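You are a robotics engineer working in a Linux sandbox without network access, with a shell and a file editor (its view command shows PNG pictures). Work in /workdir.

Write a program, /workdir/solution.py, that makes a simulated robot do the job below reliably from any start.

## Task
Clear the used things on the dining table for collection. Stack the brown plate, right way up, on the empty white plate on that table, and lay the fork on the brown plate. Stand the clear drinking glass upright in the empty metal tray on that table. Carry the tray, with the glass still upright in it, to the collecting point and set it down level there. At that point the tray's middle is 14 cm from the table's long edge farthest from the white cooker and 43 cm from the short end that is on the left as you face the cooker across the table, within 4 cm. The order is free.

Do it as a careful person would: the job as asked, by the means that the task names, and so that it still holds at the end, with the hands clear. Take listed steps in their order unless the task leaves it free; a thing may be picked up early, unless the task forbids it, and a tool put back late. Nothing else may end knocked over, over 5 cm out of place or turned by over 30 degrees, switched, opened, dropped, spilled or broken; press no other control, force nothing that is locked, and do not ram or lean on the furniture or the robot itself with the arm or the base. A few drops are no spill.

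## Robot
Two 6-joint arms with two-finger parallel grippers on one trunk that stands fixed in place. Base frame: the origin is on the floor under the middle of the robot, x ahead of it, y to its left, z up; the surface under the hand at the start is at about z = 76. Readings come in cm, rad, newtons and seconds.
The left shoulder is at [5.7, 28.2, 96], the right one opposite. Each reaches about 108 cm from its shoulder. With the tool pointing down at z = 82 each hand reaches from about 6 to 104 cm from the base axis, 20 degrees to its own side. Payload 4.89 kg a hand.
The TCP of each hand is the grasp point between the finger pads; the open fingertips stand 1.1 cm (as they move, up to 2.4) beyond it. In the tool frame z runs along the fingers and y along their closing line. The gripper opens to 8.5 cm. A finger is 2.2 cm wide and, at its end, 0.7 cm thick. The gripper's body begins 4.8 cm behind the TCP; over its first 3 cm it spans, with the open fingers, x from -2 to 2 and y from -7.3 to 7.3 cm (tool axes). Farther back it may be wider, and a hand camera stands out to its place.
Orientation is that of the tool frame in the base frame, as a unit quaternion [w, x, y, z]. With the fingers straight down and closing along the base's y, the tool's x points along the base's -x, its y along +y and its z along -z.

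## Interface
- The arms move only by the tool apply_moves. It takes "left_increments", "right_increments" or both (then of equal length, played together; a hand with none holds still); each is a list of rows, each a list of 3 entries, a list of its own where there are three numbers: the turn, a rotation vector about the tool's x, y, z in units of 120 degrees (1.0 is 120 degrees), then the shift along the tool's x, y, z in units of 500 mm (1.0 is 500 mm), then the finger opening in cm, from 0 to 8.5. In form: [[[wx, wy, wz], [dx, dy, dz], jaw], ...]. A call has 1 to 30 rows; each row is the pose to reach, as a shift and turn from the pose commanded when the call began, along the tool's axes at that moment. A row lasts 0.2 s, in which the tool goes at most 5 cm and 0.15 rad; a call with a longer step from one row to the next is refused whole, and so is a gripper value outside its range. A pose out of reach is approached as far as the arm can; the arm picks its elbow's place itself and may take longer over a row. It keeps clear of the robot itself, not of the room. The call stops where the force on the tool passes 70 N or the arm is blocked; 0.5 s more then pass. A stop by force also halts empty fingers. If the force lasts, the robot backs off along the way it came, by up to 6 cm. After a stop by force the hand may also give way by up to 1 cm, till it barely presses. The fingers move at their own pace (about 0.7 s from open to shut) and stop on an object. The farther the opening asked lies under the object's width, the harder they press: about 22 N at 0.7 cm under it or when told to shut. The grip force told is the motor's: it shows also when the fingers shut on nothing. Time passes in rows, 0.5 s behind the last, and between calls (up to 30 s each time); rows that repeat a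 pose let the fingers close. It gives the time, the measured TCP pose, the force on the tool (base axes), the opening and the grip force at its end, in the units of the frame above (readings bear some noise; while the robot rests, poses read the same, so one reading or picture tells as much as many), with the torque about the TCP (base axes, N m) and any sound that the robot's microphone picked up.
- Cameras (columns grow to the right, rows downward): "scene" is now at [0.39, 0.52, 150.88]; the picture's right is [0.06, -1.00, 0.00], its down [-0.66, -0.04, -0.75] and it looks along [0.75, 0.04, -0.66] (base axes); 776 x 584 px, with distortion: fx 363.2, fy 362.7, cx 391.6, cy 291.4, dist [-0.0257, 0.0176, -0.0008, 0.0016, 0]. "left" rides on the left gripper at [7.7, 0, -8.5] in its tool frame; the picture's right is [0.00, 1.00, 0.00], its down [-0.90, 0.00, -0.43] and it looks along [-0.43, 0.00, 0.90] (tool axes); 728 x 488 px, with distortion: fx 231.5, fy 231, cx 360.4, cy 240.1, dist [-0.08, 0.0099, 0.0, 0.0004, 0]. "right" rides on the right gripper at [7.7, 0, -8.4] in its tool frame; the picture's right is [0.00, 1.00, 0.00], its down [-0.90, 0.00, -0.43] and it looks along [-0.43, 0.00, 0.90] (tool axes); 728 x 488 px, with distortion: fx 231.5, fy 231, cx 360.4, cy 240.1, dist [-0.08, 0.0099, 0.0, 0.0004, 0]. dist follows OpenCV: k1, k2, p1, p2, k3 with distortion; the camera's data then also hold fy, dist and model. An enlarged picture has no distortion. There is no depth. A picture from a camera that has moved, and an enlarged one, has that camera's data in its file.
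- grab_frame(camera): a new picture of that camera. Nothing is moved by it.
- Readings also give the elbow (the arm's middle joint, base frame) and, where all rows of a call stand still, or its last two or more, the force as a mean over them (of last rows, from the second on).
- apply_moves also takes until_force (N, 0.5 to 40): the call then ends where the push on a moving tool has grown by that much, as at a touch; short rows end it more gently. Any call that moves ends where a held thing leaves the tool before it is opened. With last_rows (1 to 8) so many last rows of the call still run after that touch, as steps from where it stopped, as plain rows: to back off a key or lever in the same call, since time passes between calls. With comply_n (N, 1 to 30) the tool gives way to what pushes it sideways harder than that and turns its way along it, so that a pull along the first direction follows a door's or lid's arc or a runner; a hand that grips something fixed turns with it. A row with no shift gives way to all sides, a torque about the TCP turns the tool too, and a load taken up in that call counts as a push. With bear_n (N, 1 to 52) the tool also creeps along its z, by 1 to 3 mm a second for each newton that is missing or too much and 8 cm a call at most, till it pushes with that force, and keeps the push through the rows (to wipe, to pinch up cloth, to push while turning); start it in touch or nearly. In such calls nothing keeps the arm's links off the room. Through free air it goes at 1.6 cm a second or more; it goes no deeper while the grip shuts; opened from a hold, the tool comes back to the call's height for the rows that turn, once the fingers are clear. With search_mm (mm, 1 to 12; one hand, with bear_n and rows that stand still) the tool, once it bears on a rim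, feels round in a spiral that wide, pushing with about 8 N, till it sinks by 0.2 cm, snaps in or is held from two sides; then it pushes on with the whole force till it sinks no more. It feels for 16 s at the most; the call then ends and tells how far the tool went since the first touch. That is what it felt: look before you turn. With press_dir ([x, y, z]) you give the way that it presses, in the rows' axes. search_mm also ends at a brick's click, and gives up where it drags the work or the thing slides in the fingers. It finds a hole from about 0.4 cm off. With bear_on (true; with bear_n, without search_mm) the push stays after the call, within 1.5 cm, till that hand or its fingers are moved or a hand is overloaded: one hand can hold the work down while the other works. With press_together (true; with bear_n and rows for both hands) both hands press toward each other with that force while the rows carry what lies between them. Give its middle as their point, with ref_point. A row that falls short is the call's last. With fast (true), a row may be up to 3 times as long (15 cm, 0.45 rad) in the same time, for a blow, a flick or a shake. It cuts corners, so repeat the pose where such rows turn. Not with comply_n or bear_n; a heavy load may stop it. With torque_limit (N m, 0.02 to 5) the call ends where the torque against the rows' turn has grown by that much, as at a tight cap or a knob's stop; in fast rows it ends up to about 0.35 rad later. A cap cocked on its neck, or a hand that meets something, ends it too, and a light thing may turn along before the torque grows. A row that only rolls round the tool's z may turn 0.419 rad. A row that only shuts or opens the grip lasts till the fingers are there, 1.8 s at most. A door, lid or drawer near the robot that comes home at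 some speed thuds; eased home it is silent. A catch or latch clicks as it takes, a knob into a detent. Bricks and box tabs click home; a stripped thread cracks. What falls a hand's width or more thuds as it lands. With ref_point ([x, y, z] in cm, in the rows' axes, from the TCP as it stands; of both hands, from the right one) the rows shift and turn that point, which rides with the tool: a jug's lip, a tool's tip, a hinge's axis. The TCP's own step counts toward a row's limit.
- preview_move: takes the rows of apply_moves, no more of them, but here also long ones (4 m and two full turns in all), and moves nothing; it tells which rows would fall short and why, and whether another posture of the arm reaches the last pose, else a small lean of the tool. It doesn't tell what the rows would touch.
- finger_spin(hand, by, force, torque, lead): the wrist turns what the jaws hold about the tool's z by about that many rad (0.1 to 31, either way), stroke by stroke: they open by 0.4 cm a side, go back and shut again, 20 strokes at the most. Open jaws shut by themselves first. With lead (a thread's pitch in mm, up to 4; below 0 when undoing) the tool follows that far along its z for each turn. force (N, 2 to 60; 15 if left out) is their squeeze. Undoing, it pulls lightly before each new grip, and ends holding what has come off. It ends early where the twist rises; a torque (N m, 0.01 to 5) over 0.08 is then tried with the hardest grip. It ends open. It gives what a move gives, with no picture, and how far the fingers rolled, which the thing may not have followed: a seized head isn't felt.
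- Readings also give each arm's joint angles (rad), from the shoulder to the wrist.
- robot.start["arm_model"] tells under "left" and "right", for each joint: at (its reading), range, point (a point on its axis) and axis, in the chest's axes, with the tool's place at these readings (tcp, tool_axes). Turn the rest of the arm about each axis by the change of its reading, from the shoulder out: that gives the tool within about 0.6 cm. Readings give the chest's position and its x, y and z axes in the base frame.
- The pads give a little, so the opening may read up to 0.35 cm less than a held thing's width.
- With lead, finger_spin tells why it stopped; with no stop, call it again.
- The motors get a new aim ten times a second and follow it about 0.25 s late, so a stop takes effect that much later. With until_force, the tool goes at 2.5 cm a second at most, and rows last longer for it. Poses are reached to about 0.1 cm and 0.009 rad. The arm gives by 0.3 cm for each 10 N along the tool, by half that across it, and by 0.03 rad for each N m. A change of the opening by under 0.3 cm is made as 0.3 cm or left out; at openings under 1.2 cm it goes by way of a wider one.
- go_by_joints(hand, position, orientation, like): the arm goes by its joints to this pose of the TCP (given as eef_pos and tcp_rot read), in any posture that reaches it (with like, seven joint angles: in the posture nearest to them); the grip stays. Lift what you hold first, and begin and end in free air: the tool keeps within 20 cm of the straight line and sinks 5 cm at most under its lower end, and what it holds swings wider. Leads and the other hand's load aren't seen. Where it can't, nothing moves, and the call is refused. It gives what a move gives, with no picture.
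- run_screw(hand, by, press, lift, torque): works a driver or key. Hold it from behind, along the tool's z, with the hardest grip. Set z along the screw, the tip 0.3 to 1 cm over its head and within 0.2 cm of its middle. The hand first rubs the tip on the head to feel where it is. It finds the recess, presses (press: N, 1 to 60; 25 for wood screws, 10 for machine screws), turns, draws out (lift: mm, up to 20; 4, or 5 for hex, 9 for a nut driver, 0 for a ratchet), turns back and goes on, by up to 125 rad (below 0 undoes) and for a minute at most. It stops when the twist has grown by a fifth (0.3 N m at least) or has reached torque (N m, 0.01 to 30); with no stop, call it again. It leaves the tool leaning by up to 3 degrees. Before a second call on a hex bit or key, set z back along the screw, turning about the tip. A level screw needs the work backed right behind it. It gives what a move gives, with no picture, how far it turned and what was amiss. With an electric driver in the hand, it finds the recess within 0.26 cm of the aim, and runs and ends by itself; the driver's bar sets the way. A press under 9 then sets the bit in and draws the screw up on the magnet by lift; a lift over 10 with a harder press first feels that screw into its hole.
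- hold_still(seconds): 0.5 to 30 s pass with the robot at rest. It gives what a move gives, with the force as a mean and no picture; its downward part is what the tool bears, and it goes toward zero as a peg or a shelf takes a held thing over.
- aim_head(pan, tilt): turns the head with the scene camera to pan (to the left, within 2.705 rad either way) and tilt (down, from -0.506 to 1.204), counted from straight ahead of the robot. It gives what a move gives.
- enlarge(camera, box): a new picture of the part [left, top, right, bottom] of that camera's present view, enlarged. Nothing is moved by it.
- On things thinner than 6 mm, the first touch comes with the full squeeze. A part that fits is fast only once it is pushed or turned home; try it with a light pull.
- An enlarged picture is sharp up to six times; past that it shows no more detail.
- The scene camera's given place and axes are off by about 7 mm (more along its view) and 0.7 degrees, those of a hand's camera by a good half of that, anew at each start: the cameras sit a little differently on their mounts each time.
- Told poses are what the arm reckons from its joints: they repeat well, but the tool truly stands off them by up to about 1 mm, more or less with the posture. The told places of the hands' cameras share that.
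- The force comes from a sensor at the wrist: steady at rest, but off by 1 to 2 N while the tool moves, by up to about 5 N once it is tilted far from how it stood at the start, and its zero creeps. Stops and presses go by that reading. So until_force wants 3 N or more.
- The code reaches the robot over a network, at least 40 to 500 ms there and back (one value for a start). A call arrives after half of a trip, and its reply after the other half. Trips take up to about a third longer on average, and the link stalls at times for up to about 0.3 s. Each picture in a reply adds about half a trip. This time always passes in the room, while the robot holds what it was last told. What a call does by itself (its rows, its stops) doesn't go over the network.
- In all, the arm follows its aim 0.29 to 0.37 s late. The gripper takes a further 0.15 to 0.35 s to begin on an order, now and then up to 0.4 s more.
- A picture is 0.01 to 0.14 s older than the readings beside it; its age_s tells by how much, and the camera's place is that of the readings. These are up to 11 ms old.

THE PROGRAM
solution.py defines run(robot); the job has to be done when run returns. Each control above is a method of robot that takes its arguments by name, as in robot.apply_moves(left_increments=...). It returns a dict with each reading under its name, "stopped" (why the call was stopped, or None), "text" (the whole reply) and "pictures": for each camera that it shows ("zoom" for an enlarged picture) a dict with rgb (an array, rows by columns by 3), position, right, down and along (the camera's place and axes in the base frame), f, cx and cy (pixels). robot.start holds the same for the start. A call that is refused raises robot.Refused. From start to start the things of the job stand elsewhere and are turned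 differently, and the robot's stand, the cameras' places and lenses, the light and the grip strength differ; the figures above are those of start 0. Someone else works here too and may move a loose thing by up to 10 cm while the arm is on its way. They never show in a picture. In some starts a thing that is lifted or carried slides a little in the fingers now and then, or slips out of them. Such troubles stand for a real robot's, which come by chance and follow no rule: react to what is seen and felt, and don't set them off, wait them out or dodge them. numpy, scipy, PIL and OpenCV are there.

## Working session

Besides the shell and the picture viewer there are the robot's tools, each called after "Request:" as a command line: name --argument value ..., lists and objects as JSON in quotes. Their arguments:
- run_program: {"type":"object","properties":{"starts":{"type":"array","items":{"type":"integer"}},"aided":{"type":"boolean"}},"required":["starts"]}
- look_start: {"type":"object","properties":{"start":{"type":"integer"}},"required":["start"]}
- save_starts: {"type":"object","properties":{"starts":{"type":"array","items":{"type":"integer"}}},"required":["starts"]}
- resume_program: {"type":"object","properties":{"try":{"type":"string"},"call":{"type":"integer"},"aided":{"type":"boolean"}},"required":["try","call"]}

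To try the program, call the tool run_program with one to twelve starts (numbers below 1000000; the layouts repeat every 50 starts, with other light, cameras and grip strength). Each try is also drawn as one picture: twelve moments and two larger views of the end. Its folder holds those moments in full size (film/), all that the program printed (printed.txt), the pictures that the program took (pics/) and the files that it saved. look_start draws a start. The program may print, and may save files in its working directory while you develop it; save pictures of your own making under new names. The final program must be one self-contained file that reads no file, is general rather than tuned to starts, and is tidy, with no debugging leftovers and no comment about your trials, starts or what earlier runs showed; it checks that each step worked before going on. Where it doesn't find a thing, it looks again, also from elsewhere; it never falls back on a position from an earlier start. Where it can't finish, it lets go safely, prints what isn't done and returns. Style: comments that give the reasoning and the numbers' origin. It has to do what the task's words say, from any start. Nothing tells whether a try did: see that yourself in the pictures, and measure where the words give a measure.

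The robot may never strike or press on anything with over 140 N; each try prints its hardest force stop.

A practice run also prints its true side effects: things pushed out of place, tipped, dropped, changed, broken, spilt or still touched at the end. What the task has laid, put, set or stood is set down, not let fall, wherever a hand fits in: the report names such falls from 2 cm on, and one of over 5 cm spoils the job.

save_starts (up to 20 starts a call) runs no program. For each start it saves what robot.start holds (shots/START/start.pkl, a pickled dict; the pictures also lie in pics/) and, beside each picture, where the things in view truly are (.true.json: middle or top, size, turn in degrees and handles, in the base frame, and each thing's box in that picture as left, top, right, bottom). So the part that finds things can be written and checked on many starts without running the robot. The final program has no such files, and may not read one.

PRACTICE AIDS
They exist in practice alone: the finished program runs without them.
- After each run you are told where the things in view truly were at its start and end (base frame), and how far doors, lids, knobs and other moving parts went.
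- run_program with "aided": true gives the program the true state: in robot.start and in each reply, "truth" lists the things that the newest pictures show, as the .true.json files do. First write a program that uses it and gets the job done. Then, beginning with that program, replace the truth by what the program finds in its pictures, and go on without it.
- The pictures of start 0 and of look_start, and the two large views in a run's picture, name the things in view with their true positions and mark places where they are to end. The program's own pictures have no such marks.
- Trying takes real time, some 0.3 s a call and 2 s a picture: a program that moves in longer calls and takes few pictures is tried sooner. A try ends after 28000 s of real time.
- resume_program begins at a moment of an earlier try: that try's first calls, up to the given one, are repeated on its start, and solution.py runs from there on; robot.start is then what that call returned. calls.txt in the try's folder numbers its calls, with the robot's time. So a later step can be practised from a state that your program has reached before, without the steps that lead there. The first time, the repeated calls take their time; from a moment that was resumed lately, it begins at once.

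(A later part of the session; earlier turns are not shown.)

```bash
cd /workdir && cat src/c1_match.py
```

```text
# ---------------------------------------------------------------------------- finding things
# A picture is redrawn as seen from straight above at the height of a thing's rim. There the
# rim has its true size and shape whichever camera took it, so one pattern finds it.

CELL = 0.1                  # cm to a pixel of these top views
COARSE = 3                  # the search goes over every third pixel


def camera_pose(picture):
    pose = shift(*picture["position"])
    pose[:3, :3] = np.c_[picture["right"], picture["down"], picture["along"]]
    return pose


def pixels(picture, pose, points):
    ray = place(inv(pose), points)
    flat = np.clip(ray[..., :2] / np.maximum(ray[..., 2:], 0.01), -3, 3)
    k1, k2 = picture.get("dist", (0, 0))[:2]
    square = (flat ** 2).sum(-1, keepdims=True)
    focal = [picture["f"], picture.get("fy", picture["f"])]
    return flat * (1 + k1 * square + k2 * square ** 2) * focal + [picture["cx"], picture["cy"]]


def plane(centre, half, z, cell=CELL):
    xs, ys = (c + cell * np.arange(-round(h / cell), round(h / cell) + 1) for c, h in zip(centre, half))
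    return np.stack(np.broadcast_arrays(xs[:, None], ys[None, :], z), -1)


class View:
    """Pictures taken from one pose. The balls (x, y, z, radius) hide what lies behind them."""

    def __init__(self, pictures, pose, balls=()):
        self.pictures, self.pose, self.balls = pictures, pose, np.reshape(balls, (-1, 4))

    def top(self, points):
        """Colours at a grid of points, and which of them are in free view. Where pictures
        overlap they fade into each other, for each has its own exposure."""
        colour, weight, free = 0, 0, False
        centres, radii = self.balls[:, :3], self.balls[:, 3]
        depths = place(inv(self.pose), centres)[:, 2]
        for picture in self.pictures:
            rows, columns = picture["rgb"].shape[:2]
            mask = np.ones((rows, columns), np.uint8)
            for (u, v), radius, depth in zip(pixels(picture, self.pose, centres), radii, depths):
                if depth > radius + 1:
                    cv2.circle(mask, (int(u), int(v)), int((radius + 0.3) * picture["f"] / depth), 0, -1)
            at = pixels(picture, self.pose, points).astype(np.float32)
            inside = np.minimum(at, np.float32([columns, rows]) - at).min(-1).clip(1e-3)[..., None]
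            colour += inside * cv2.remap(picture["rgb"], at, None, cv2.INTER_LINEAR,
                                         borderMode=cv2.BORDER_REPLICATE)
            weight += inside
            free |= cv2.remap(mask, at, None, cv2.INTER_NEAREST) > 0
        return np.log(colour / weight + 12), free       # 12 grey levels drown the grain in the dark


def blur(image, cm):
    return cv2.GaussianBlur(image, (0, 0), cm / CELL)


def ramp(value, low, high):
    return np.clip((value - low) / (high - low), 0, 1)


def edges(light):
    """Cosine and sine of twice the direction across an edge, fading out for faint ones. Wood
    grain and wicker then cancel round a closed outline, and a faint rim counts like a bold one."""
    dx, dy = np.gradient(blur(light, 0.06), CELL, axis=(0, 1))
    xx, yy, xy = (blur((a * b).mean(-1), 0.08) for a, b in ((dx, dx), (dy, dy), (dx, dy)))
    return np.dstack([xx - yy, 2 * xy]) / (xx + yy + 0.5 ** 2)[..., None]


def dent(image, width):
    """How far streaks up to that wide lie under their surroundings."""
    size = int(width / CELL) | 1
    disc = cv2.getStructuringElement(cv2.MORPH_ELLIPSE, (size, size))
    return cv2.morphologyEx(blur(image, 0.05), cv2.MORPH_BLACKHAT, disc)


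def warmth(light):
    """Red over blue: about 1 for the wood, 0 for white and steel."""
    return light[..., 0] - light[..., 2]


def greenness(light):
    return light[..., 1] - (light[..., 0] + light[..., 2]) / 2


def pale(light):
    return ramp(warmth(light), 0.6, 0.35)


def white(light):
    return pale(light) * ramp(light[..., 1], 4.6, 5.0) * ramp(greenness(light), 0.1, 0.04)


def steel(light):
    return pale(light) * ramp(blur(greenness(light), 0.5), 0.08, 0.03)


def cloth(light):
    """The napkin's green and white checks, 3.5 cm from one to the next."""
    return ramp(warmth(light), 0.35, 0.2) * ramp(cv2.dilate(blur(greenness(light), 0.2), np.ones((31, 31))), 0.05, 0.1)


def metal_bar(light):
    """The fork is less red than both the wood and the brown plate, and mostly darker."""
    redness = blur(light[..., 0] - light[..., 1], 0.08)
    return 0.7 * ramp(dent(redness, 2.8), 0.02, 0.12) + 0.3 * ramp(dent(light[..., 0], 2.8), 0.1, 0.45)


def dark_line(light):
    return ramp(dent(light[..., 1], 0.7), 0.05, 0.45)


def brighter(light):
    return ramp(light[..., 1] - blur(light[..., 1], 2.0), -0.25, 0.25)


def stroke(points, edge=0.0, tone=0.0):
    """A line of a pattern as rows (x, y, direction across it, weight of an edge along it,
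    weight of the thing's tone on it)."""
    dx, dy = np.gradient(points[:, :2], axis=0).T
    return np.c_[points[:, :2], np.arctan2(dx, -dy), np.tile([edge, tone], (len(points), 1)) / len(points)]


def ring(radius, **weights):
    return stroke(circle(radius, 0, 120), **weights)


def box(length, width, corner, grown, **weights):
    return stroke(rounded_box(length + 2 * grown, width + 2 * grown, max(corner + grown, 0.1), 0, 200), **weights)


def bar(start, end, **weights):
    return stroke(np.linspace(start, end, 40), **weights)


@dataclass(frozen=True)
class Pattern:
    height: float           # of the outline over the thing's foot
    tone: callable          # what sets the thing off from its surroundings, from 0 to 1
    turns: range            # the yaws to try; they span the thing's symmetry
    least: float            # about 0.6 of a clear view's score: less is not taken for the thing
    strokes: list


# Strokes of positive weight lie on the thing's lines; those of negative weight lie beside them,
# so that clutter, which has edges everywhere, scores nothing.
ROUND = range(1)
RIM = [ring(10.3, edge=0.5), ring(11.0, edge=0.5), ring(9.4, edge=-0.3), ring(11.9, edge=-0.3)]
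PATTERNS = {
    "white": Pattern(PLATE_H, white, ROUND, 0.7,
                     RIM + [ring(5, tone=0.2), ring(10.7, tone=0.4), ring(11.6, tone=-0.4)]),
    "brown": Pattern(PLATE_H, white, ROUND, 0.36,
                     RIM + [ring(9.6, tone=-0.3), ring(10.7, tone=-0.3)]),
    # The tray's flange is 0.9 cm wide, centred on its nominal outline.
    "tray": Pattern(TRAY_H, steel, range(0, 180, 4), 0.62,
                    [box(TRAY_L, TRAY_W, 1.8, grown, edge=edge, tone=tone) for grown, edge, tone in
                     ((-1.2, -0.2, 0.1), (-0.45, 0.4, 0), (0, 0, 0.4), (0.45, 0.5, 0), (1.2, -0.3, -0.5))]),
    "napkin": Pattern(0.1, cloth, range(-45, 45, 3), 0.35,
                      [box(NAPKIN, NAPKIN, 0, grown, edge=edge, tone=tone) for grown, edge, tone in
                       ((-4, 0, 0.2), (-1, 0, 0.2), (-0.4, 0, 0.2), (0, 0.2, 0), (0.4, 0, -0.3), (1, 0, -0.3))]),
    # The handle is 1.4 cm wide and ends at x = 0.5, the neck at 4; the head is 2.2 cm wide.
    "fork": Pattern(0.6, metal_bar, range(0, 360, 6), 0.68,
                    [bar((x0, side * y), (x1, side * y), edge=edge / 2, tone=tone / 2)
                     for side in (-1, 1) for x0, x1, y, edge, tone in
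                     ((-8.8, 0.3, 0.3, 0, 0.4), (-8.8, 0.3, 0.7, 0.3, 0), (-8.8, 0.3, 1.4, -0.2, -0.4),
                      (1.0, 3.6, 0.15, 0.15, 0.15), (1.0, 3.6, 0.8, -0.1, -0.15),
                      (4.2, 5.2, 0.8, 0.05, 0.15), (4.2, 8.8, 1.9, -0.1, -0.2),
                      (5.4, 8.8, 0.3, 0.1, 0.05), (5.4, 8.8, 0.9, 0.1, 0.05))]
                    + [bar((x, -y), (x, y), edge=0.07) for x, y in ((-9.1, 0.5), (0.5, 0.6), (4.0, 1.0))]
                    + [bar((x, 0), (x * 1.15, 0), edge=-0.08, tone=-0.08) for x in (-9.8, 9.8)]),
    # The rim is a thin dark ring. It is round at this height only if the glass stands upright.
    "glass": Pattern(GLASS_H, dark_line, ROUND, 0.62,
                     [ring(3.2, edge=0.6, tone=0.6), ring(2.6, edge=-0.15, tone=-0.3),
                      ring(3.8, edge=-0.15, tone=-0.3)]),
    # The table's top is brighter than the floor and the chairs. One edge alone scores 0.7.
    "corner": Pattern(0, brighter, range(-14, 15, 2), 0.9,
                      [bar((inward, -inward), end, edge=edge, tone=tone) for inward, edge, tone in
                       ((1.5, 0, 0.2), (0.5, 0, 0.3), (0, 0.2, 0), (-0.5, 0, -0.3), (-1.5, 0, -0.2))
                       for end in ((inward, -24), (18, -inward))]),
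}


def glass_sides(camera, rim):
    """The glass's sides as that camera sees them, and the yaws that point them at it. They tell
    the glass from the wicker behind its rim. From nearly above there are none."""
    x, y, height = rim - camera
    shrink = height / (height + GLASS_H - 1)
    end = np.hypot(x, y) * (shrink - 1)
    if end > -6:
        return [], ROUND
    sides = [bar((-2.5, side * 3.1), (end, side * 2.5 * shrink), edge=0.2) for side in (-1, 1)]
    return sides, np.degrees(np.arctan2(y, x)) + np.arange(-32, 33, 8)


def find(name, view, frame, half, expected=None):
    """Search for a thing that stands in a box: frame is the box's middle, at the height of the
    thing's foot, and half its half extent. Gives (score, pose). A find where the thing was
    expected counts a fifth more."""
    pattern = PATTERNS[name]
    strokes, yaws = pattern.strokes, pattern.turns
    if name == "glass":
        sides, yaws = glass_sides(view.pose[:3, 3], place(frame, (0, 0, pattern.height)))
        strokes = strokes + sides
    strokes = np.vstack(strokes)
    reach = np.linalg.norm(strokes[:, :2], axis=1).max()
    points = plane(frame[:2, 3], np.abs(frame[:2, :2]) @ half + reach, frame[2, 3] + pattern.height)
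    light, free = view.top(points)
    fields = np.dstack([edges(light), pattern.tone(light), np.ones_like(free)]) * free[..., None]
    fields = np.ascontiguousarray(fields.transpose(2, 0, 1), np.float32)

    def laid(yaw):
        """The pattern's points when turned, and their weights on the four fields."""
        across, edge, tone = 2 * (strokes[:, 2] + np.radians(yaw)), strokes[:, 3], strokes[:, 4]
        size = np.abs(edge) + np.abs(tone)
        return (strokes[:, :2] @ turn("z", yaw)[:2, :2].T,
                (edge * np.cos(across), edge * np.sin(across), tone, size / size.sum()))

    def score(sums):
        """Up to a quarter of a thing may be hidden at no loss."""
        return sum(sums[:3]) / np.maximum(sums[3], 0.75)

    def refine(x, y, yaw):
        def misfit(step):
            offsets, weights = laid(yaw + 8 * step[2])      # 8 degrees move a rim by about 1 cm
            at = ((offsets + (x, y) + step[:2] - points[0, 0, :2]) / CELL).T
            return -score([map_coordinates(f, at, order=1) @ w for f, w in zip(fields, weights)])

        fit = minimize(misfit, np.zeros(3), method="Nelder-Mead",
                       options=dict(initial_simplex=0.2 * np.eye(4, 3, -1), xatol=0.01, fatol=1e-3))
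        pose = level(x + fit.x[0], y + fit.x[1], frame[2, 3], yaw + 8 * fit.x[2])
        pose = alike(name, pose, frame if expected is None else expected)
        return -fit.fun * (1.2 if expected is not None and moved(name, pose, expected) < 3 else 1), pose

    cell = CELL * COARSE
    coarse = [cv2.blur(field, (COARSE, COARSE))[::COARSE, ::COARSE] for field in fields]
    middles = points[::COARSE, ::COARSE]
    bins = cell * (np.arange(-round(reach / cell) - 1, round(reach / cell) + 1) + 0.5)
    scores = []
    for yaw in yaws:
        offsets, weights = laid(yaw)
        scores.append(score([cv2.filter2D(field, -1, np.histogram2d(*offsets.T, bins, weights=w)[0])
                             for field, w in zip(coarse, weights)]))
    scores = np.where((np.abs(place(inv(frame), middles)[..., :2]) <= half).all(-1), scores, -9)
    peaks = np.argwhere(scores == maximum_filter(scores, 7))
    peaks = peaks[np.argsort(-scores[tuple(peaks.T)])[:6]]
    return max((refine(*middles[i, j, :2], yaws[k]) for k, i, j in peaks), key=lambda fit: fit[0])


def alike(name, pose, other):
    """Of the poses in which a symmetric thing looks the same, the one turned most like other."""
    period = {"fork": 360, "corner": 360, "tray": 180, "napkin": 90}.get(name, 0.01)
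    return pose @ turn("z", period * round(yaw_of(inv(pose) @ other) / period))


def moved(name, pose, other):
    """How far the ends of a thing lie apart in two poses, seen from above."""
    ends = [(-9, 0, 0), (9, 0, 0)]
    return np.linalg.norm((place(alike(name, pose, other), ends) - place(other, ends))[:, :2], axis=1).max()
```

```bash
cd /workdir && cat src/c2_eyes.py
```

```text
def standing_things(view, corner):
    """Points in what else stands on the table: the basket, the mug, the jug and the bowl, which
    are straw, red or blue. Each is given half again the height that its outline shows, since
    its pale top may not count to that, and 15 cm at most."""
    cell = 0.5
    points = plane(place(corner, (42, -65, 0)), (40, 63), TABLE_Z, cell)
    light, _ = view.top(points)
    smooth = cv2.GaussianBlur(light, (0, 0), 1.5)
    straw = (greenness(smooth) > np.median(greenness(smooth)) + 0.055) & (warmth(smooth) > 0.25)
    red = (greenness(light) < -0.15) & (light[..., 0] > 4.4)
    filled = np.zeros(points.shape[:2], np.uint8)
    for mask in (straw, red, warmth(light) < -0.25):
        mask = cv2.morphologyEx(mask.astype(np.uint8), cv2.MORPH_OPEN, np.ones((5, 5)))
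        for outline in cv2.findContours(mask, cv2.RETR_EXTERNAL, cv2.CHAIN_APPROX_SIMPLE)[0]:
            if cv2.boundingRect(outline)[3] * cell > 8:     # what stands is drawn out; a stain is not
                cv2.fillConvexPoly(filled, cv2.convexHull(outline), 1)
    camera, columns, found = view.pose[:3, 3], points[::2, ::2][filled[::2, ::2] > 0], []
    above = camera[2] - TABLE_Z
    for height in range(16):
        behind = camera + (columns - camera) * above / (above - height / 1.5)
        at = ((behind - points[0, 0])[:, :2] / cell).T
        columns = columns[map_coordinates(filled, at, order=0, mode="nearest") > 0]
        found.append(columns + [0, 0, height])
    return np.vstack(found)


def hiding(view, world, names):
    """The view with those things masked too."""
    points = [place(world[name], SURFACE[name]) for name in names if name in world]
    return View(view.pictures, view.pose, np.vstack([view.balls] + [np.c_[p, np.full(len(p), 0.6)] for p in points]))


def locate(name, view, world, frame, half):
    """The pose of a thing that shows in that box or on what it belongs on; else None."""
    covers = {"white": ["brown"], "napkin": ["tray"], "fork": ["tray", "glass", "brown", "white"]}
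    score, pose = find(name, hiding(view, world, covers.get(name, ())), frame, half, world.get(name))
    if name in RESTS_ON and RESTS_ON[name].below in world:
        # Seen aslant, a raised thing also fits on the table a little farther off: a tie goes to this.
        rest = RESTS_ON[name]
        raised = find(name, view, world[rest.below] @ shift(z=rest.rise), rest.half, world.get(name))
        if raised[0] * 1.1 > score:
            score, pose = raised
    return pose if score > PATTERNS[name].least else None


def mount_errors(sightings):
    """How each camera truly sits, from sightings (camera, its told pose, thing, point seen).
    All sightings of one thing should agree to 0.15 cm, while a mount is off by about 0.5 cm and
    0.5 degrees on each axis. A hand camera's error turns with the wrist, which gives it away."""
    cameras = ("scene", "left", "right")
    names = np.array([name for _, _, name, _ in sightings])

    def errors(values):
        return {camera: shift(*six[:3]) @ spin(np.radians(six[3:]))
                for camera, six in zip(cameras, values.reshape(3, 6))}

    def misfit(values):
        error, hits = errors(values), []
        for camera, told, _, point in sightings:
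            pose = told @ error[camera]
            ray = pose[:3, :3] @ place(inv(told), point)
            hits.append((pose[:3, 3] + ray * (point[2] - pose[2, 3]) / ray[2])[:2])
        hits = np.array(hits)
        scatter = [hits[names == name] - hits[names == name].mean(0) for name in set(names)]
        return np.r_[np.vstack(scatter).ravel() / 0.15, values / 0.5]

    return errors(least_squares(misfit, np.zeros(18), loss="soft_l1", f_scale=1.5).x)


class Eyes:
    """The cameras. They fill in the world: a dict with the pose of each thing that has been
    found, that of the table's near left "corner", and points in the "others" on the table."""

    # All that the arms can reach, in three boxes; the head camera enlarges each about 3 times.
    TILES = [(shift(73, y, TABLE_Z), (30, 23)) for y in (44, 0, -44)]
    REACH = (shift(72, 0, TABLE_Z), (27, 58))

    def __init__(self, link, arms):
        self.link, self.arms = link, {arm.side: arm for arm in arms}
        self.lens = dict(link.state["pictures"])
        self.mount = {side: inv(arm.pose) @ camera_pose(self.lens[side]) for side, arm in self.arms.items()}
        self.error = {camera: np.eye(4) for camera in self.lens}

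    def view(self, camera, pictures):
        balls = np.vstack([arm.balls(arm.joints, arm.gap) for arm in self.arms.values()])
        return View(pictures, camera_pose(pictures[0]) @ self.error[camera], balls)

    def frame(self, camera):
        self.lens[camera] = self.link.call("grab_frame", camera=camera)["pictures"][camera]
        return self.view(camera, [self.lens[camera]])

    def zoom(self, camera, *boxes, height=5):
        """A view made of enlarged pictures of boxes (frame, half extent) of that height."""
        lens = self.lens[camera]
        told = self.arms[camera].pose @ self.mount[camera] if camera in self.arms else camera_pose(lens)
        size = np.array(lens["rgb"].shape[1::-1])
        pictures = []
        for frame, (x, y) in boxes:
            at = pixels(lens, told, place(frame, list(product((-x, x), (-y, y), (0, height)))))
            edges_px = np.r_[np.clip(at.min(0), 0, size - 60), np.clip(at.max(0), 60, size)]
            reply = self.link.call("enlarge", camera=camera, box=edges_px.astype(int).tolist())
            pictures.append(reply["pictures"]["zoom"])
        return self.view(camera, pictures)

    def calibrate(self, hand_views):
        """Uncorrected, the cameras misplace things by up to 3 cm (head) and 1 cm (hands), which is
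        more than a grip allows. The things themselves serve as marks to correct them by."""
        self.frame("scene")
        head, world, sightings = self.zoom("scene", *self.TILES), {}, []
        for name in THINGS:
            pattern = PATTERNS[name]
            covered = hiding(head, world, list(world) if name in ("white", "fork") else ())
            world[name] = find(name, covered, *self.REACH)[1]
            sightings.append(("scene", head.pose, name, place(world[name], (0, 0, pattern.height))))
            for camera, view in hand_views:
                if apart(world[name], view.pose) < 36:      # seen within 45 degrees of the vertical
                    score, pose = find(name, view, world[name], (4, 4))
                    if score > pattern.least:
                        sightings.append((camera, view.pose, name, place(pose, (0, 0, pattern.height))))
        self.error = mount_errors(sightings)

    def corner(self, camera):
        """The robot stands at the long edge that is farthest from the cooker and faces it, so the
        collecting point is measured from the near left corner. A hand camera sees that from
        above; the head would take the table's front face for a part of its top."""
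        below = shift(*self.arms[camera].pose[:2, 3], TABLE_Z) @ shift(-8, 16)
        score, pose = find("corner", self.zoom(camera, (below @ shift(8, -4), (20, 22))), below, (16, 20))
        return pose if score > PATTERNS["corner"].least else None

    def survey(self, world):
        """Bring the world up to date from the head camera; what it doesn't show is dropped."""
        world["others"] = standing_things(self.frame("scene"), world["corner"])
        view = self.zoom("scene", *self.TILES)
        stacked = "brown" in world and "white" in world and apart(world["brown"], world["white"]) < 5
        for name in (*THINGS, "napkin"):
            pose = locate(name, view, world, *tabletop(world))
            if pose is not None:
                world[name] = pose
            elif name != "white" or not stacked:
                world.pop(name, None)
            elif "brown" in world and apart(world["brown"], world["white"]) > 5:
                world["white"] = shift(*world["brown"][:2, 3], TABLE_Z)     # moved, and still under it

    def search(self, hand, world):
        """Add what a hand's camera shows below it of the things that the world lacks."""
        missing = [name for name in THINGS if name not in world]
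        view = self.frame(hand) if missing else None
        for name in missing:
            pose = locate(name, view, world, shift(73, self.arms[hand].pose[1, 3], TABLE_Z), (23, 30))
            if pose is not None:
                world[name] = pose

    def close(self, name, world, hand=None):
        """Look at one thing with the head camera, or with that of a hand near it. Gives its pose,
        or None. The box is 11 cm wide to each side, for the thing may have been moved by 10. The
        glass and the fork show best to the hand; the rest it sees at a glancing angle or in part."""
        frame = shift(*world[name][:2, 3], TABLE_Z)
        size = {"glass": 8, "tray": 26}.get(name, 21)
        for camera in filter(None, (hand, "scene") if name in ("glass", "fork") else ("scene", hand)):
            view = self.zoom(camera, (frame, (size, size)), height=PATTERNS[name].height + 1)
            pose = locate(name, view, world, frame, (11, 11))
            if pose is not None:
                return pose
        return None

    def held_plate(self, expected):
        """Where the head camera sees the brown plate in the hand, or None."""
        frame = shift(*expected[:3, 3])
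        score, pose = find("brown", self.zoom("scene", (frame, (16, 16))), frame, (4, 4), expected)
        return pose if score > PATTERNS["brown"].least else None


def tabletop(world):
    """The box of the table's top that the arms can reach."""
    return world["corner"] @ shift(29, -65), (27, 60)
```

```bash
cd /workdir && cat src/d_plan.py
```

```text
# ---------------------------------------------------------------------------- planning

@dataclass(frozen=True)
class Handling:
    jaw: float          # opening on the way in and out: the thing's width and about 1 cm a side
    held: tuple         # openings between which the fingers have the thing
    standoff: float     # the last look is taken from this far back along the fingers
    lift: float         # carrying height: clear of the table, yet low enough for a slip to be harmless


HANDLING = {
    "glass": Handling(OPEN, (5.9, 7.1), 5.5, 2.0),
    "brown": Handling(2.2, (0.2, 1.1), 4.0, 2.0),
    "fork": Handling(3.0, (0.9, 1.8), 4.0, 2.5),
    "tray": Handling(3.2, (0.18, 1.1), 5.0, 3.0),
    "pin": Handling(0.0, (), 1.0, 0.0),         # shut fingers hold the napkin down; open ones would buckle
    "napkin": Handling(4.0, (), 1.0, 0.0),      # two fingertips apart can slide it and turn it
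}
HOVER = 7.0             # the hand comes and goes this much above the place of the last look
RIM_SLOPE = 24.0        # of a plate's rim; a pinched plate lines up with the pads
RIM_GRIP = 32.0         # the flattest slant at which the gripper's knuckles clear the table


@dataclass
class Plan:
    name: str
    arm: Arm
    grip: np.ndarray        # TCP in the thing's frame as the fingers shut, and as they open
    hold: np.ndarray        # TCP in the thing's frame while it is carried
    goal: np.ndarray        # the thing's pose at the end
    lift: float             # how high over the table it is carried
    pin: tuple = None       # (the other arm, its TCP) if that holds the napkin down meanwhile

    @property
    def below(self):
        """What the thing is set down on; None for the table."""
        return RESTS_ON[self.name].below if self.goal[2, 3] > TABLE_Z + 0.1 else None

    @property
    def release(self):
        """Where the TCP lets go. Over the white plate it stays higher, for the lower finger lies
        between the two rims: it is 0.7 cm thick, slanted, and should not drag the white plate."""
        return shift(z=1.3 if self.below == "white" else 0) @ self.goal @ self.grip


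def rim_grip(heading, slant):
    """One finger over and one under a plate's rim, their tips 2.3 cm in from its edge."""
    return (turn("z", heading) @ shift(-PLATE_R + 0.1, 0, PLATE_H - 0.1) @ leaning(90 - slant)
            @ turn("z", -90) @ shift(y=-0.3))


def wall_grips(heading, along=0.0):
    """Astride the tray's wall that lies that way from its middle; the wall flares by 8 degrees.
    Leaning the hand along the wall lengthens the arm's reach."""
    half = (TRAY_W if heading % 180 else TRAY_L) / 2
    for flip, lean in product((90, -90), (0, 15, -15, 30, -30, 42, -42)):
        yield abs(lean) / 10, (turn("z", heading) @ shift(half - 0.3, along, TRAY_H - 0.8) @ leaning(-8)
                               @ turn("z", flip) @ turn("y", lean))


def grips(name):
    """The ways to take a thing: (cost, TCP in the thing's frame at the grasp, and once held)."""
    if name == "glass":
        # By the straight band under its rim. Leaning the hand lengthens the arm's reach.
        for heading, lean in product(range(0, 360, 15), (15, 30, 45)):
            grip = turn("z", heading) @ shift(z=GLASS_H - 1.9) @ leaning(lean)
            yield lean / 30, grip, grip
    elif name == "brown":
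        for heading in range(0, 360, 10):
            yield 0.0, rim_grip(heading, RIM_GRIP), rim_grip(heading, RIM_SLOPE)
    elif name == "fork":
        # By the handle near the balance point, the lowest fingertip corner 2 mm over the table.
        jaw = HANDLING[name].jaw
        for along, flip, lean, roll in product((-2, -4.5), (0, 180), (0, 12, -12, 24), (0, 8, -8)):
            rise = 0.2 + np.sin(np.radians([abs(lean), abs(roll)])) @ [1.1, jaw / 2 + 0.7]
            grip = (shift(along, 0, rise) @ turn("z", flip) @ turn("x", roll) @ leaning(lean)
                    @ shift(z=-fingertip(jaw)))
            yield abs(lean) / 20 + abs(roll) / 5 + abs(along + 2) / 2, grip, grip
    else:
        # The middle of a long wall has the least leverage.
        for heading in (90, 270, 0, 180):
            for cost, grip in wall_grips(heading):
                yield cost + (0 if heading % 180 else 4), grip, grip


def collecting_point(world):
    return world["corner"] @ shift(FROM_LONG_EDGE, -FROM_LEFT_END)


def goals(name, world):
    """The poses in which a thing is where the task wants it, as (cost, pose)."""
    if name == "tray":
        # Lengthwise along the edge it is wholly on the table and clear of the plates.
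        return [(0.0, collecting_point(world) @ turn("z", yaw)) for yaw in (90, -90)]
    rest = RESTS_ON[name]
    middle = shift(*place(world[rest.below], (0, 0, rest.rise)))
    return [(0.0, middle @ turn("z", yaw)) for yaw in range(0, 360, 15)]


def stopovers(name, world):
    """Free places on the table within both arms' reach, for a thing that is in the way or that no
    one arm can bring to its goal. Near ones on the left are farthest from the tray's way."""
    taken = Obstacles(world, without=load_of(name, world))
    places = [((x - y) / 5, world["corner"] @ level(x, y, 0, yaw))
              for x, y, yaw in product((14, 22, 30), range(-76, -50, 8), range(0, 360, 30))]
    return [(cost, pose) for cost, pose in places
            if apart(pose, world[name]) > 5 and taken.distance(place(pose, SURFACE[name])) > 4.5]


def rests(name, world):
    """Whether a thing lies on what it belongs on, well in the middle or not."""
    rest = RESTS_ON[name]
    return (name in world and rest.below in world
            and (np.abs((inv(world[rest.below]) @ world[name])[:2, 3]) < rest.half).all())


def load_of(name, world):
    """The thing and what rides on it."""
    return [name] + [k for k, rest in RESTS_ON.items() if rest.below == name and rests(k, world)]


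class Obstacles:
    """All that stands on the table, but for the things named."""

    def __init__(self, world, without=()):
        points = [place(world[name], SURFACE[name]) for name in SURFACE
                  if name in world and name not in without]
        self.tree = cKDTree(np.vstack(points + [world["others"]]))

    def distance(self, points):
        return min(self.tree.query(points, distance_upper_bound=8)[0].min(), 8)

    def room(self, arm, q, jaw):
        """Least distance of the arm from them; 0 if it would dip into the table."""
        balls = arm.balls(q, jaw)
        if (balls[:, 2] - balls[:, 3] - 0.25 * np.maximum(balls[:, 3] - 1, 0)).min() < TABLE_Z - 0.1:
            return 0.0
        return min((self.tree.query(balls[:, :3], distance_upper_bound=12)[0] - balls[:, 3]).min(), 5)


def backed_off(name, tcp):
    """The pose of the last look and the one above it, for a grasp at tcp."""
    near = tcp @ shift(z=-HANDLING[name].standoff)
    return near, shift(z=HOVER) @ near


def strain(arm, name, tcp, obstacles):
    """Cost of working at tcp: for little room, a stretched arm or a twisted wrist."""
    postures = [arm.solve(pose) for pose in (tcp, *backed_off(name, tcp))]
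    if any(q is None for q in postures) or np.ptp(postures, axis=0).max() > 1.5:
        return np.inf
    room = min(obstacles.room(arm, q, HANDLING[name].jaw) for q in postures[:2])
    if room < 0.3:
        return np.inf
    q = postures[0]
    return (2 / room + 4 * max(0.7 - q[2], 0) + 4 * max(q[2] - 2.4, 0) + 2 * max(q[3] - 3.7, 0)
            + 4 * max(q[0] - 0.6, 0) + 0.1 * q[5] ** 2 + 0.3 * (q[4] - np.pi / 2) ** 2)


def route(plan, world):
    """The lowest way to over the goal on which the load clears everything by 1.2 cm. Gives
    (cost, the thing's poses); the poses are None if there is no way."""
    name, start, goal = plan.name, world[plan.name], plan.goal
    load = load_of(name, world)
    body = np.vstack([place(inv(world[name]) @ world[k], SURFACE[k]) for k in load])[::2]
    # What stands right beside the start or the goal (the mug's handle, by the white plate) is
    # passed closely whatever the height, so it gives no reason to carry higher.
    ends = cKDTree(np.vstack([place(start, body), place(goal, body)])[:, :2])
    others = world["others"][ends.query(world["others"][:, :2])[0] > 2.0]
    obstacles = Obstacles({**world, "others": others}, without=load)
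    share = np.linspace(0, 1, int(max(apart(start, goal) / 2, 12)))
    across = np.cross([0, 0, 1], goal[:3, 3] - start[:3, 3]) / max(apart(start, goal), 10)
    found = []
    # Straight or in a bow to either side, turning all the way or only in the middle of it.
    for bow, (begin, end) in product((0, 6, -6, 12, -12), ((0, 1), (0.25, 0.75), (0, 0.5))):
        if found and min(f[0] for f in found) <= plan.lift + abs(bow) / 12:
            break
        poses, heights = [], []
        for s in share:
            pose = blend(start, goal, np.clip((s - begin) / (end - begin), 0, 1))
            pose[:3, 3] = blend(start, goal, s)[:3, 3] + across * bow * np.sin(np.pi * s)
            points = place(pose, body)
            rise = TABLE_Z + plan.lift - points[:, 2].min()
            while obstacles.distance(points + [0, 0, rise]) < 1.2 and rise < 25:
                rise += 0.4
            poses.append(pose)
            heights.append(rise)
        # Climb ahead of an obstacle and come down after it, not at it.
        heights = uniform_filter1d(maximum_filter1d(heights, 5), 3)
        path = [shift(z=h) @ pose for pose, h in zip(poses, heights)]
        postures = [plan.arm.solve(pose @ plan.hold) for pose in path]
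        if any(q is None for q in postures) or np.abs(np.diff(postures, axis=0)).max() > 0.8:
            continue
        if min(obstacles.room(plan.arm, q, HANDLING[name].held[1]) for q in postures) > 0.5:
            found.append(((heights.max() + heights.mean()) / 2 + abs(bow) / 12, path))
    return cheapest(found)


def make_plan(name, world, arms, ends, failed, ceiling, lift=None):
    """The cheapest choice of arm, grip and one of the ends (cost, pose) that has a route no higher
    over the table than the ceiling; or None. A grasp like a failed one is the last choice."""
    thing, load = world[name], load_of(name, world)
    lift = lift or HANDLING[name].lift
    obstacles, at_goal = Obstacles(world, without=[name]), Obstacles(world, without=load)
    if name == "tray":
        ends = [(cost, pose) for cost, pose in ends if at_goal.distance(place(pose, SURFACE[name])) > 0.5]
    elif name != "glass" and ends and ends[0][1][2, 3] > TABLE_Z + 0.1:
        at_goal = Obstacles(world, without=["fork", "brown", "white"])      # fingers come close to these
    picks = [(cost + strain(arm, name, thing @ grip, obstacles)
              + 6 * sum(np.abs(thing @ grip - tcp).max() < 1.5 for tcp in failed), arm, grip, hold)
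             for arm in arms for cost, grip, hold in grips(name)]
    options = []
    for pick_cost, arm, grip, hold in sorted((p for p in picks if np.isfinite(p[0])), key=lambda p: p[0]):
        if len(options) >= 30 and pick_cost > min(o[0] for o in options):
            break
        plans = [Plan(name, arm, grip, hold, goal, lift) for _, goal in ends]
        costs = [pick_cost + cost + 0.4 * np.linalg.norm(rotvec(inv(thing) @ goal))
                 + strain(arm, name, plan.release, at_goal) for (cost, goal), plan in zip(ends, plans)]
        options += [(costs[k], plans[k]) for k in np.argsort(costs)[:2] if np.isfinite(costs[k])]
    routed = []
    for cost, plan in sorted(options, key=lambda o: o[0])[:40]:
        way_cost, way = route(plan, world)
        if way and max(pose[2, 3] for pose in way) < TABLE_Z + ceiling:
            routed.append((cost + way_cost, plan))
        if len(routed) >= 4:
            break
    return cheapest(routed)[1]


def cheapest(options):
    """Of (cost, choice) pairs; the choice is None if none has a finite cost."""
    return min([(np.inf, None), *options], key=lambda option: option[0])


# ---------------------------------------------------------------------------- the napkin
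# A corner of the napkin that is turned up under the tray hooks into it, and the tray would tow
# the napkin along. So the empty tray is first shifted till the corner is just inside its rim.
# Then one hand holds the napkin down behind the corner while the other pulls the tray off it.

def caught_corner(world):
    """A corner of the napkin under the tray, as a pose whose x runs out along the diagonal; or
    None. One that points at the table's edge is left alone, since a pull has no room there."""
    if "napkin" in world and "tray" in world:
        for yaw in (45, -45, 135, -135):
            corner = world["napkin"] @ turn("z", yaw) @ shift(NAPKIN / np.sqrt(2))
            x, y = np.abs((inv(world["tray"]) @ corner)[:2, 3])
            if x < TRAY_L / 2 + 0.5 and y < TRAY_W / 2 + 0.5 and corner[0, 0] > 0:
                return corner
    return None


def press_options(arms, name, spot, obstacles):
    """The ways to stand the fingertips on a spot, closing along its x: (cost, (arm, TCP))."""
    for arm, flip in product(arms, (90, -90)):
        tcp = spot @ shift(z=fingertip(HANDLING[name].jaw)) @ turn("z", flip) @ DOWN
        yield strain(arm, name, shift(z=0.3) @ tcp, obstacles), (arm, tcp)


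def make_pull(world, arms, corner):
    """(cost, plan) for pulling the tray off the corner from where it stands. The pull has to run
    within 30 degrees of the napkin's diagonal, or the cloth swings round under the finger."""
    tray, options = world["tray"], []
    for heading in (0, 90, 180, 270):
        half, across = (TRAY_W / 2, TRAY_L / 2) if heading % 180 else (TRAY_L / 2, TRAY_W / 2)
        way = tray @ turn("z", heading)
        local = inv(way) @ corner
        depth, along, askew = half + local[0, 3], local[1, 3], abs(yaw_of(local))
        if depth > 3.5 or abs(along) > across - 5.5 or askew > 30:
            continue
        # The cloth gives by up to 4 cm before the corner comes out; 7 cm leave it in the open.
        goal = way @ shift(depth + 7) @ turn("z", -heading)
        around, with_tray = Obstacles(world, without=["tray"]), Obstacles(world)
        room = min(around.distance(place(pose, SURFACE["tray"])) for pose in (blend(tray, goal, 0.5), goal))
        # The finger stands as near the tray as the gripper's knuckles allow.
        pin_cost, pin = cheapest(press_options(arms, "pin", way @ shift(-half - 4.8, along), with_tray))
        if room < 1.2 or pin is None:
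            continue
        arm = next(arm for arm in arms if arm is not pin[0])
        for cost, grip in wall_grips(heading, along):
            cost += strain(arm, "tray", tray @ grip, around)
            if np.isfinite(cost):
                cost += strain(arm, "tray", goal @ grip, around) + pin_cost + 3 / room + askew / 8 + abs(along) / 6
                options.append((cost, Plan("tray", arm, grip, grip, goal, 0.3, pin)))
    return cheapest(options)


def seats(world, arms, corner):
    """Poses of the tray from which it can be pulled off, with the corner 1.2 cm inside its rim:
    (cost, pose). They keep a margin to make_pull's limits, as the corner may shift on the way."""
    found = []
    for askew, (yaw, half, shifts) in product(range(-21, 22, 7), ((90, TRAY_W / 2, (0, 3, -3, 6, -6)),
                                                                  (0, TRAY_L / 2, (0, 2, -2)))):
        for along in shifts:
            pose = corner @ turn("z", askew) @ level(half - 1.2, along, 0, yaw)
            cost = make_pull({**world, "tray": pose}, arms, corner)[0]
            if np.isfinite(cost):
                found.append((cost, pose))
    best = sorted(found, key=lambda f: f[0])[:10]
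    return [(cost, pose @ turn("z", flip)) for cost, pose in best for flip in (0, 180)]


def make_slide(world, arms):
    """The plan for sliding the napkin back to its place, by its middle; or None."""
    napkin = world["napkin"]
    press = cheapest(press_options(arms, "napkin", napkin, Obstacles(world)))[1]
    if press is None:
        return None
    grip = inv(napkin) @ press[1]
    return Plan("napkin", press[0], grip, grip, alike("napkin", world["napkin's place"], napkin), 0.0)
```

```bash
cd /workdir && cat src/e_job.py
```

```text
# ---------------------------------------------------------------------------- the job

WORDS = {"glass": "the glass does not stand upright in the tray",
         "brown": "the brown plate is not stacked on the white plate",
         "fork": "the fork does not lie on the brown plate",
         "tray": "the tray is not at the collecting point",
         "napkin": "the napkin is not back in its place"}
WAITS_FOR = {"fork": "brown", "tray": "glass", "napkin": "tray"}
ATTEMPTS = {"goal": 7, "stopover": 3, "seat": 5, "pull": 5}     # for each thing; then it gives up


def open_steps(world):
    """The steps that the world doesn't show as done, in the order in which they are taken: the
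    glass first, for it is tall and easily upset; the tray late, for its place may be taken."""
    def within(name, other, cm):
        return name in world and other in world and apart(world[name], world[other]) < cm

    done = {"glass": rests("glass", world),
            "brown": within("brown", "white", 2.5),     # farther off it would ride on the rim
            "fork": within("fork", "brown", 4.5),
            # For these two, half of what the task allows.
            "tray": "tray" in world and apart(world["tray"], collecting_point(world)) < 2.0,
            "napkin": "napkin" not in world or "napkin's place" not in world
                      or moved("napkin", world["napkin"], world["napkin's place"]) < 2.5}
    return [name for name in done if not done[name]]


def parking(arm):
    """Out of the head camera's way and 36 cm over the table, clear of all that stands on it."""
    return shift(58, 46 * arm.sign, 112) @ DOWN


class Job:
    def __init__(self, robot):
        self.link = Link(robot)
        self.arms = [Arm(self.link, "left"), Arm(self.link, "right")]
        self.eyes = Eyes(self.link, self.arms)
        self.world = {}
        self.attempts = Counter()
        self.failed = []        # TCP poses of grasps that came to nothing
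        self.doubted = {}       # where the survey had put things that the close look didn't confirm

    def run(self):
        self.get_bearings()
        while "corner" in self.world:
            self.look()
            plan = self.choose()
            if plan is None:
                break
            self.carry_out(plan)

    # ------------------------------------------------------------------------ looking

    def tour(self):
        """Lead each hand over the middle of the table, and stop with it turned three ways."""
        for arm in self.arms:
            for y, yaw in ((12, 90), (16, 0), (16, -90)):
                arm.follow([level(69, y * arm.sign, 107, yaw * arm.sign) @ DOWN])
                yield arm.side
            arm.follow([parking(arm)])

    def get_bearings(self):
        for arm in self.arms:
            arm.follow([parking(arm)])
        self.link.call("aim_head", pan=0.0, tilt=0.8)       # the table in the middle of the picture
        self.eyes.calibrate([(side, self.eyes.frame(side)) for side in self.tour()])
        left = self.arms[0]
        for x, y in ((0, 0), (-8, 14), (8, -14), (8, 14)):
            left.follow([shift(x, y) @ parking(left)])
            corner = self.eyes.corner(left.side)
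            if corner is not None:
                self.world["corner"] = corner
                break
        left.follow([parking(left)])

    def look(self):
        """Survey the table; the hand cameras search for what the head camera doesn't show."""
        self.eyes.survey(self.world)
        if any(name not in self.world for name in THINGS):
            for side in self.tour():
                self.eyes.search(side, self.world)

    # ------------------------------------------------------------------------ choosing

    def choose(self):
        """The next plan; None when all is done or nothing more can be done."""
        world, todo = self.world, open_steps(self.world)
        ready = [name for name in todo if WAITS_FOR.get(name) not in todo and name in world
                 and (name not in RESTS_ON or RESTS_ON[name].below in world)]
        stages = [[("goal", name) for name in ready] + [("stopover", name) for name in ready if name in THINGS]]
        corner = caught_corner(world) if "tray" in todo else None
        if corner is not None:
            # The tray is freed while it is empty. If there is no room for that, room is made.
            unhook = [] if rests("glass", world) else [("pull", "tray"), ("seat", "tray")]
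            stages.insert(0, unhook + [("goal", name) for name in ready if name in ("brown", "fork")]
                          + [("stopover", "glass")] * ("glass" in world))
        # A way higher than the tray's rim asks for is the last resort: what slips there falls far.
        for stage, ceiling in product(stages, (TRAY_H + 2.5, 30)):
            for kind, name in stage:
                plan = self.attempts[kind, name] < ATTEMPTS[kind] and self.plan(kind, name, corner, ceiling)
                if plan:
                    self.attempts[kind, name] += 1
                    return plan
        return None

    def plan(self, kind, name, corner, ceiling):
        world, arms = self.world, self.arms
        if name == "napkin":
            return make_slide(world, arms)
        if kind == "pull":
            return make_pull(world, arms, corner)[1]
        if kind == "seat":      # low, for the corner has to stay under the tray
            return make_plan(name, world, arms, seats(world, arms, corner), self.failed, ceiling, lift=1.2)
        ends = goals(name, world) if kind == "goal" else stopovers(name, world)
        return make_plan(name, world, arms, ends, self.failed, ceiling)

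    # ------------------------------------------------------------------------ acting

    def carry_out(self, plan):
        arm = plan.arm
        if plan.name == "tray" and "napkin" in self.world:
            self.world.setdefault("napkin's place", self.world["napkin"])
        if self.approach(plan):
            if plan.name == "napkin":
                self.slide(plan)
            else:
                (self.pull if plan.pin else self.move)(plan)
                self.let_go(plan)
        self.park(arm)

    def travel(self, arm, target, jaw):
        """Bring the empty hand to target, evenly in its joints, in an arch where things are near."""
        obstacles = Obstacles(self.world)
        start, end = arm.joints, arm.solve(target)
        share = np.linspace(0, 1, int(np.abs(end - start).max() / 0.1) + 3)[1:-1]
        even = start + share[:, None] * (end - start)
        most, best = -np.inf, None
        for arch in (0, 4, 8, 14):
            path = [shift(z=arch * np.sin(np.pi * s) ** 0.5) @ arm.frames(q)[3] for s, q in zip(share, even)]
            postures = [arm.solve(pose) for pose in path] if arch else even
            if all(q is not None for q in postures):
                room = min(obstacles.room(arm, q, OPEN) for q in postures)
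                if room > most + 0.3:
                    most, best = room, path
                if room > 3:
                    break
        arm.jaw = jaw
        return arm.follow(best + [target], step=4.5, swing=8.0)

    def park(self, arm):
        arm.follow([shift(z=HOVER) @ arm.pose], step=2.5)
        self.travel(arm, parking(arm), OPEN)

    def come_near(self, arm, name, tcp):
        """Go to the pose of the last look. The way down is guarded: things may have been moved."""
        near, hover = backed_off(name, tcp)
        return self.travel(arm, hover, HANDLING[name].jaw) and arm.follow([near], step=0.5, until_force=8)

    def approach(self, plan):
        """Bring the hand near the thing, and see that this is still where the survey had it."""
        name, surveyed = plan.name, self.world[plan.name]
        if not self.come_near(plan.arm, name, surveyed @ plan.grip):
            self.failed.append(surveyed @ plan.grip)
            return False
        seen = self.eyes.close(name, self.world, plan.arm.side)
        if seen is not None and moved(name, seen, surveyed) < 1.5:
            self.world[name] = seen
            return True
        if name in self.doubted and moved(name, self.doubted[name], surveyed) < 1.0:
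            return True         # two surveys agree, and they have the better view
        self.doubted[name] = surveyed
        self.world[name] = surveyed if seen is None else seen
        return False

    def take(self, plan):
        """Close in, stopping at any touch, and shut the fingers. The opening tells what they hold."""
        arm, tcp = plan.arm, self.world[plan.name] @ plan.grip
        arm.follow([tcp @ shift(z=-3), tcp], step=0.5, until_force=6)
        if np.linalg.norm((arm.pose - tcp)[:3, 3]) < 0.6:
            arm.set_jaw(0.0)
            least, most = HANDLING[plan.name].held
            if least <= arm.gap <= most:
                return True
        self.failed.append(tcp)
        return False

    def track(self, plan):
        """Keep the thing in the hand, and what rides on it, up to date in the world."""
        change = plan.arm.pose @ inv(plan.hold) @ inv(self.world[plan.name])
        for name in load_of(plan.name, self.world):
            self.world[name] = change @ self.world[name]

    def move(self, plan):
        """Take the thing to its goal. If it can't be set down there, bring it back."""
        arm, start = plan.arm, self.world[plan.name]
        way = route(plan, self.world)[1]
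        if way is None or not self.take(plan):
            return
        arm.follow([shift(z=min(plan.lift, 1.5)) @ arm.pose, way[0] @ plan.hold], step=1.2, swing=3.0)
        self.track(plan)
        if not (self.carry(plan, way) and self.set_down(plan)) and arm.holding:
            plan.goal = start
            if not (self.carry(plan, route(plan, self.world)[1]) and self.set_down(plan)) and arm.holding:
                arm.lower()

    def carry(self, plan, way, detours=2):
        """Go along the way to over the goal. Halfway and at its end, see if the aim still holds."""
        if way is None:
            return False
        for leg in (way[:len(way) // 2], way[len(way) // 2:]):
            if not plan.arm.holding:
                return False
            went = plan.arm.follow([pose @ plan.hold for pose in leg], step=2.2, swing=5.0)
            self.track(plan)
            if not (went and plan.arm.holding):
                return False
            self.take_aim(plan)
            if apart(plan.goal, way[-1]) > 0.5:
                return detours > 0 and self.carry(plan, route(plan, self.world)[1], detours - 1)
        return True

    def take_aim(self, plan):
        """A plate may have swivelled between the pads, and what lies at the goal may have been moved."""
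        world = self.world
        seen = self.eyes.held_plate(world["brown"]) if plan.name == "brown" else None
        if seen is not None:
            aside = plan.arm.pose[:3, 0] @ (seen - world["brown"])[:3, 3]
            swivel = turn("y", -np.degrees(aside / PLATE_R))
            plan.hold, plan.grip = plan.hold @ swivel, plan.grip @ swivel
            self.track(plan)
        seen = self.eyes.close(plan.below, world) if plan.below else None
        if seen is not None and moved(plan.below, seen, world[plan.below]) > 1.0:
            world[plan.below] = seen
            plan.goal = level(*place(seen, (0, 0, RESTS_ON[plan.name].rise)), yaw_of(plan.goal))

    def set_down(self, plan):
        """Lower the thing till it is felt to stand. If it meets something much too early, a rim
        say, lift it again. The slow part is the last 1.5 cm, as it may have slid down by that."""
        arm, tcp, before = plan.arm, plan.release, plan.arm.pose
        over = plan.goal @ plan.hold
        over[2, 3] = before[2, 3]
        # A plate's far edge comes down first, and the plate has to be pressed round in the pads.
        force, deeper = (9, 0.0) if plan.name == "brown" else (4, 1.5)
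        arm.follow([over, shift(z=1.5) @ tcp], step=0.5, swing=2.0, until_force=force)
        if arm.pose[2, 3] > tcp[2, 3] + 3.0:
            arm.follow([before], step=1.0)
            return False
        arm.touch(shift(z=-deeper) @ tcp, force)
        self.track(plan)
        return True

    def let_go(self, plan):
        """Open and back out along the fingers. Shut empty fingers stay shut: after a slip they
        may be inside the thing."""
        arm = plan.arm
        if arm.holding and plan.name == "brown":
            # Just wide enough, and rising so that the lower finger stays off what lies below.
            arm.set_jaw(1.5, arm.pose @ shift(y=-0.55))
        elif arm.holding:
            arm.set_jaw(HANDLING[plan.name].jaw)
        arm.follow([backed_off(plan.name, arm.pose)[0]], step=0.8)

    def pull(self, plan):
        """Pull the tray off the napkin's corner while the other hand holds the napkin down."""
        arm, (other, pin), start = plan.arm, plan.pin, self.world["tray"]
        if not self.take(plan):
            return
        seated = shift(z=plan.lift) @ arm.pose
        arm.follow([seated], step=0.5)
        slack = np.array(arm.reading("force"))
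        if self.come_near(other, "pin", pin) and other.touch(shift(z=-1) @ pin, 5):
            # The corner comes out at up to 30 N; the finger's 45 N keep the cloth from following.
            other.play([other.pose] * 6, bear_n=45, bear_on=True)
            arm.follow([shift(z=plan.lift) @ plan.goal @ plan.hold], step=0.3)
            if np.linalg.norm((arm.reading("force") - slack)[:2]) > 8:      # still hooked
                arm.follow([seated], step=0.3)
        other.follow([shift(z=3) @ other.pose], step=1.0)
        self.track(plan)
        arm.lower()
        self.park(other)

    def slide(self, plan):
        """Slide the napkin back to its place under two fingertips that press lightly."""
        arm, napkin = plan.arm, self.world["napkin"]
        if arm.touch(shift(z=-1) @ napkin @ plan.grip, 4):
            start, end = arm.pose, plan.goal @ inv(napkin) @ arm.pose
            shares = np.r_[0, 0, np.linspace(0, 1, 24), 1]
            arm.play([blend(start, end, share) for share in shares], bear_n=5)
            self.world["napkin"] = plan.goal

    def abandon(self):
        """Put down whatever is held, and lift the hands off."""
        for arm in self.arms:
            if arm.holding:
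                arm.lower()
                arm.set_jaw(min(arm.gap + 1.5, OPEN))
            arm.follow([arm.pose @ shift(z=-5), shift(z=HOVER) @ arm.pose @ shift(z=-5)], step=1.0)


def run(robot):
    job = Job(robot)
    try:
        job.run()
    except robot.Refused as refusal:
        print("The robot refused a move:", refusal)
        with suppress(robot.Refused):
            job.abandon()
    left_over = open_steps(job.world)
    for name in left_over:
        print("Not done:", WORDS[name])
    if not left_over:
        print("Done.")
```

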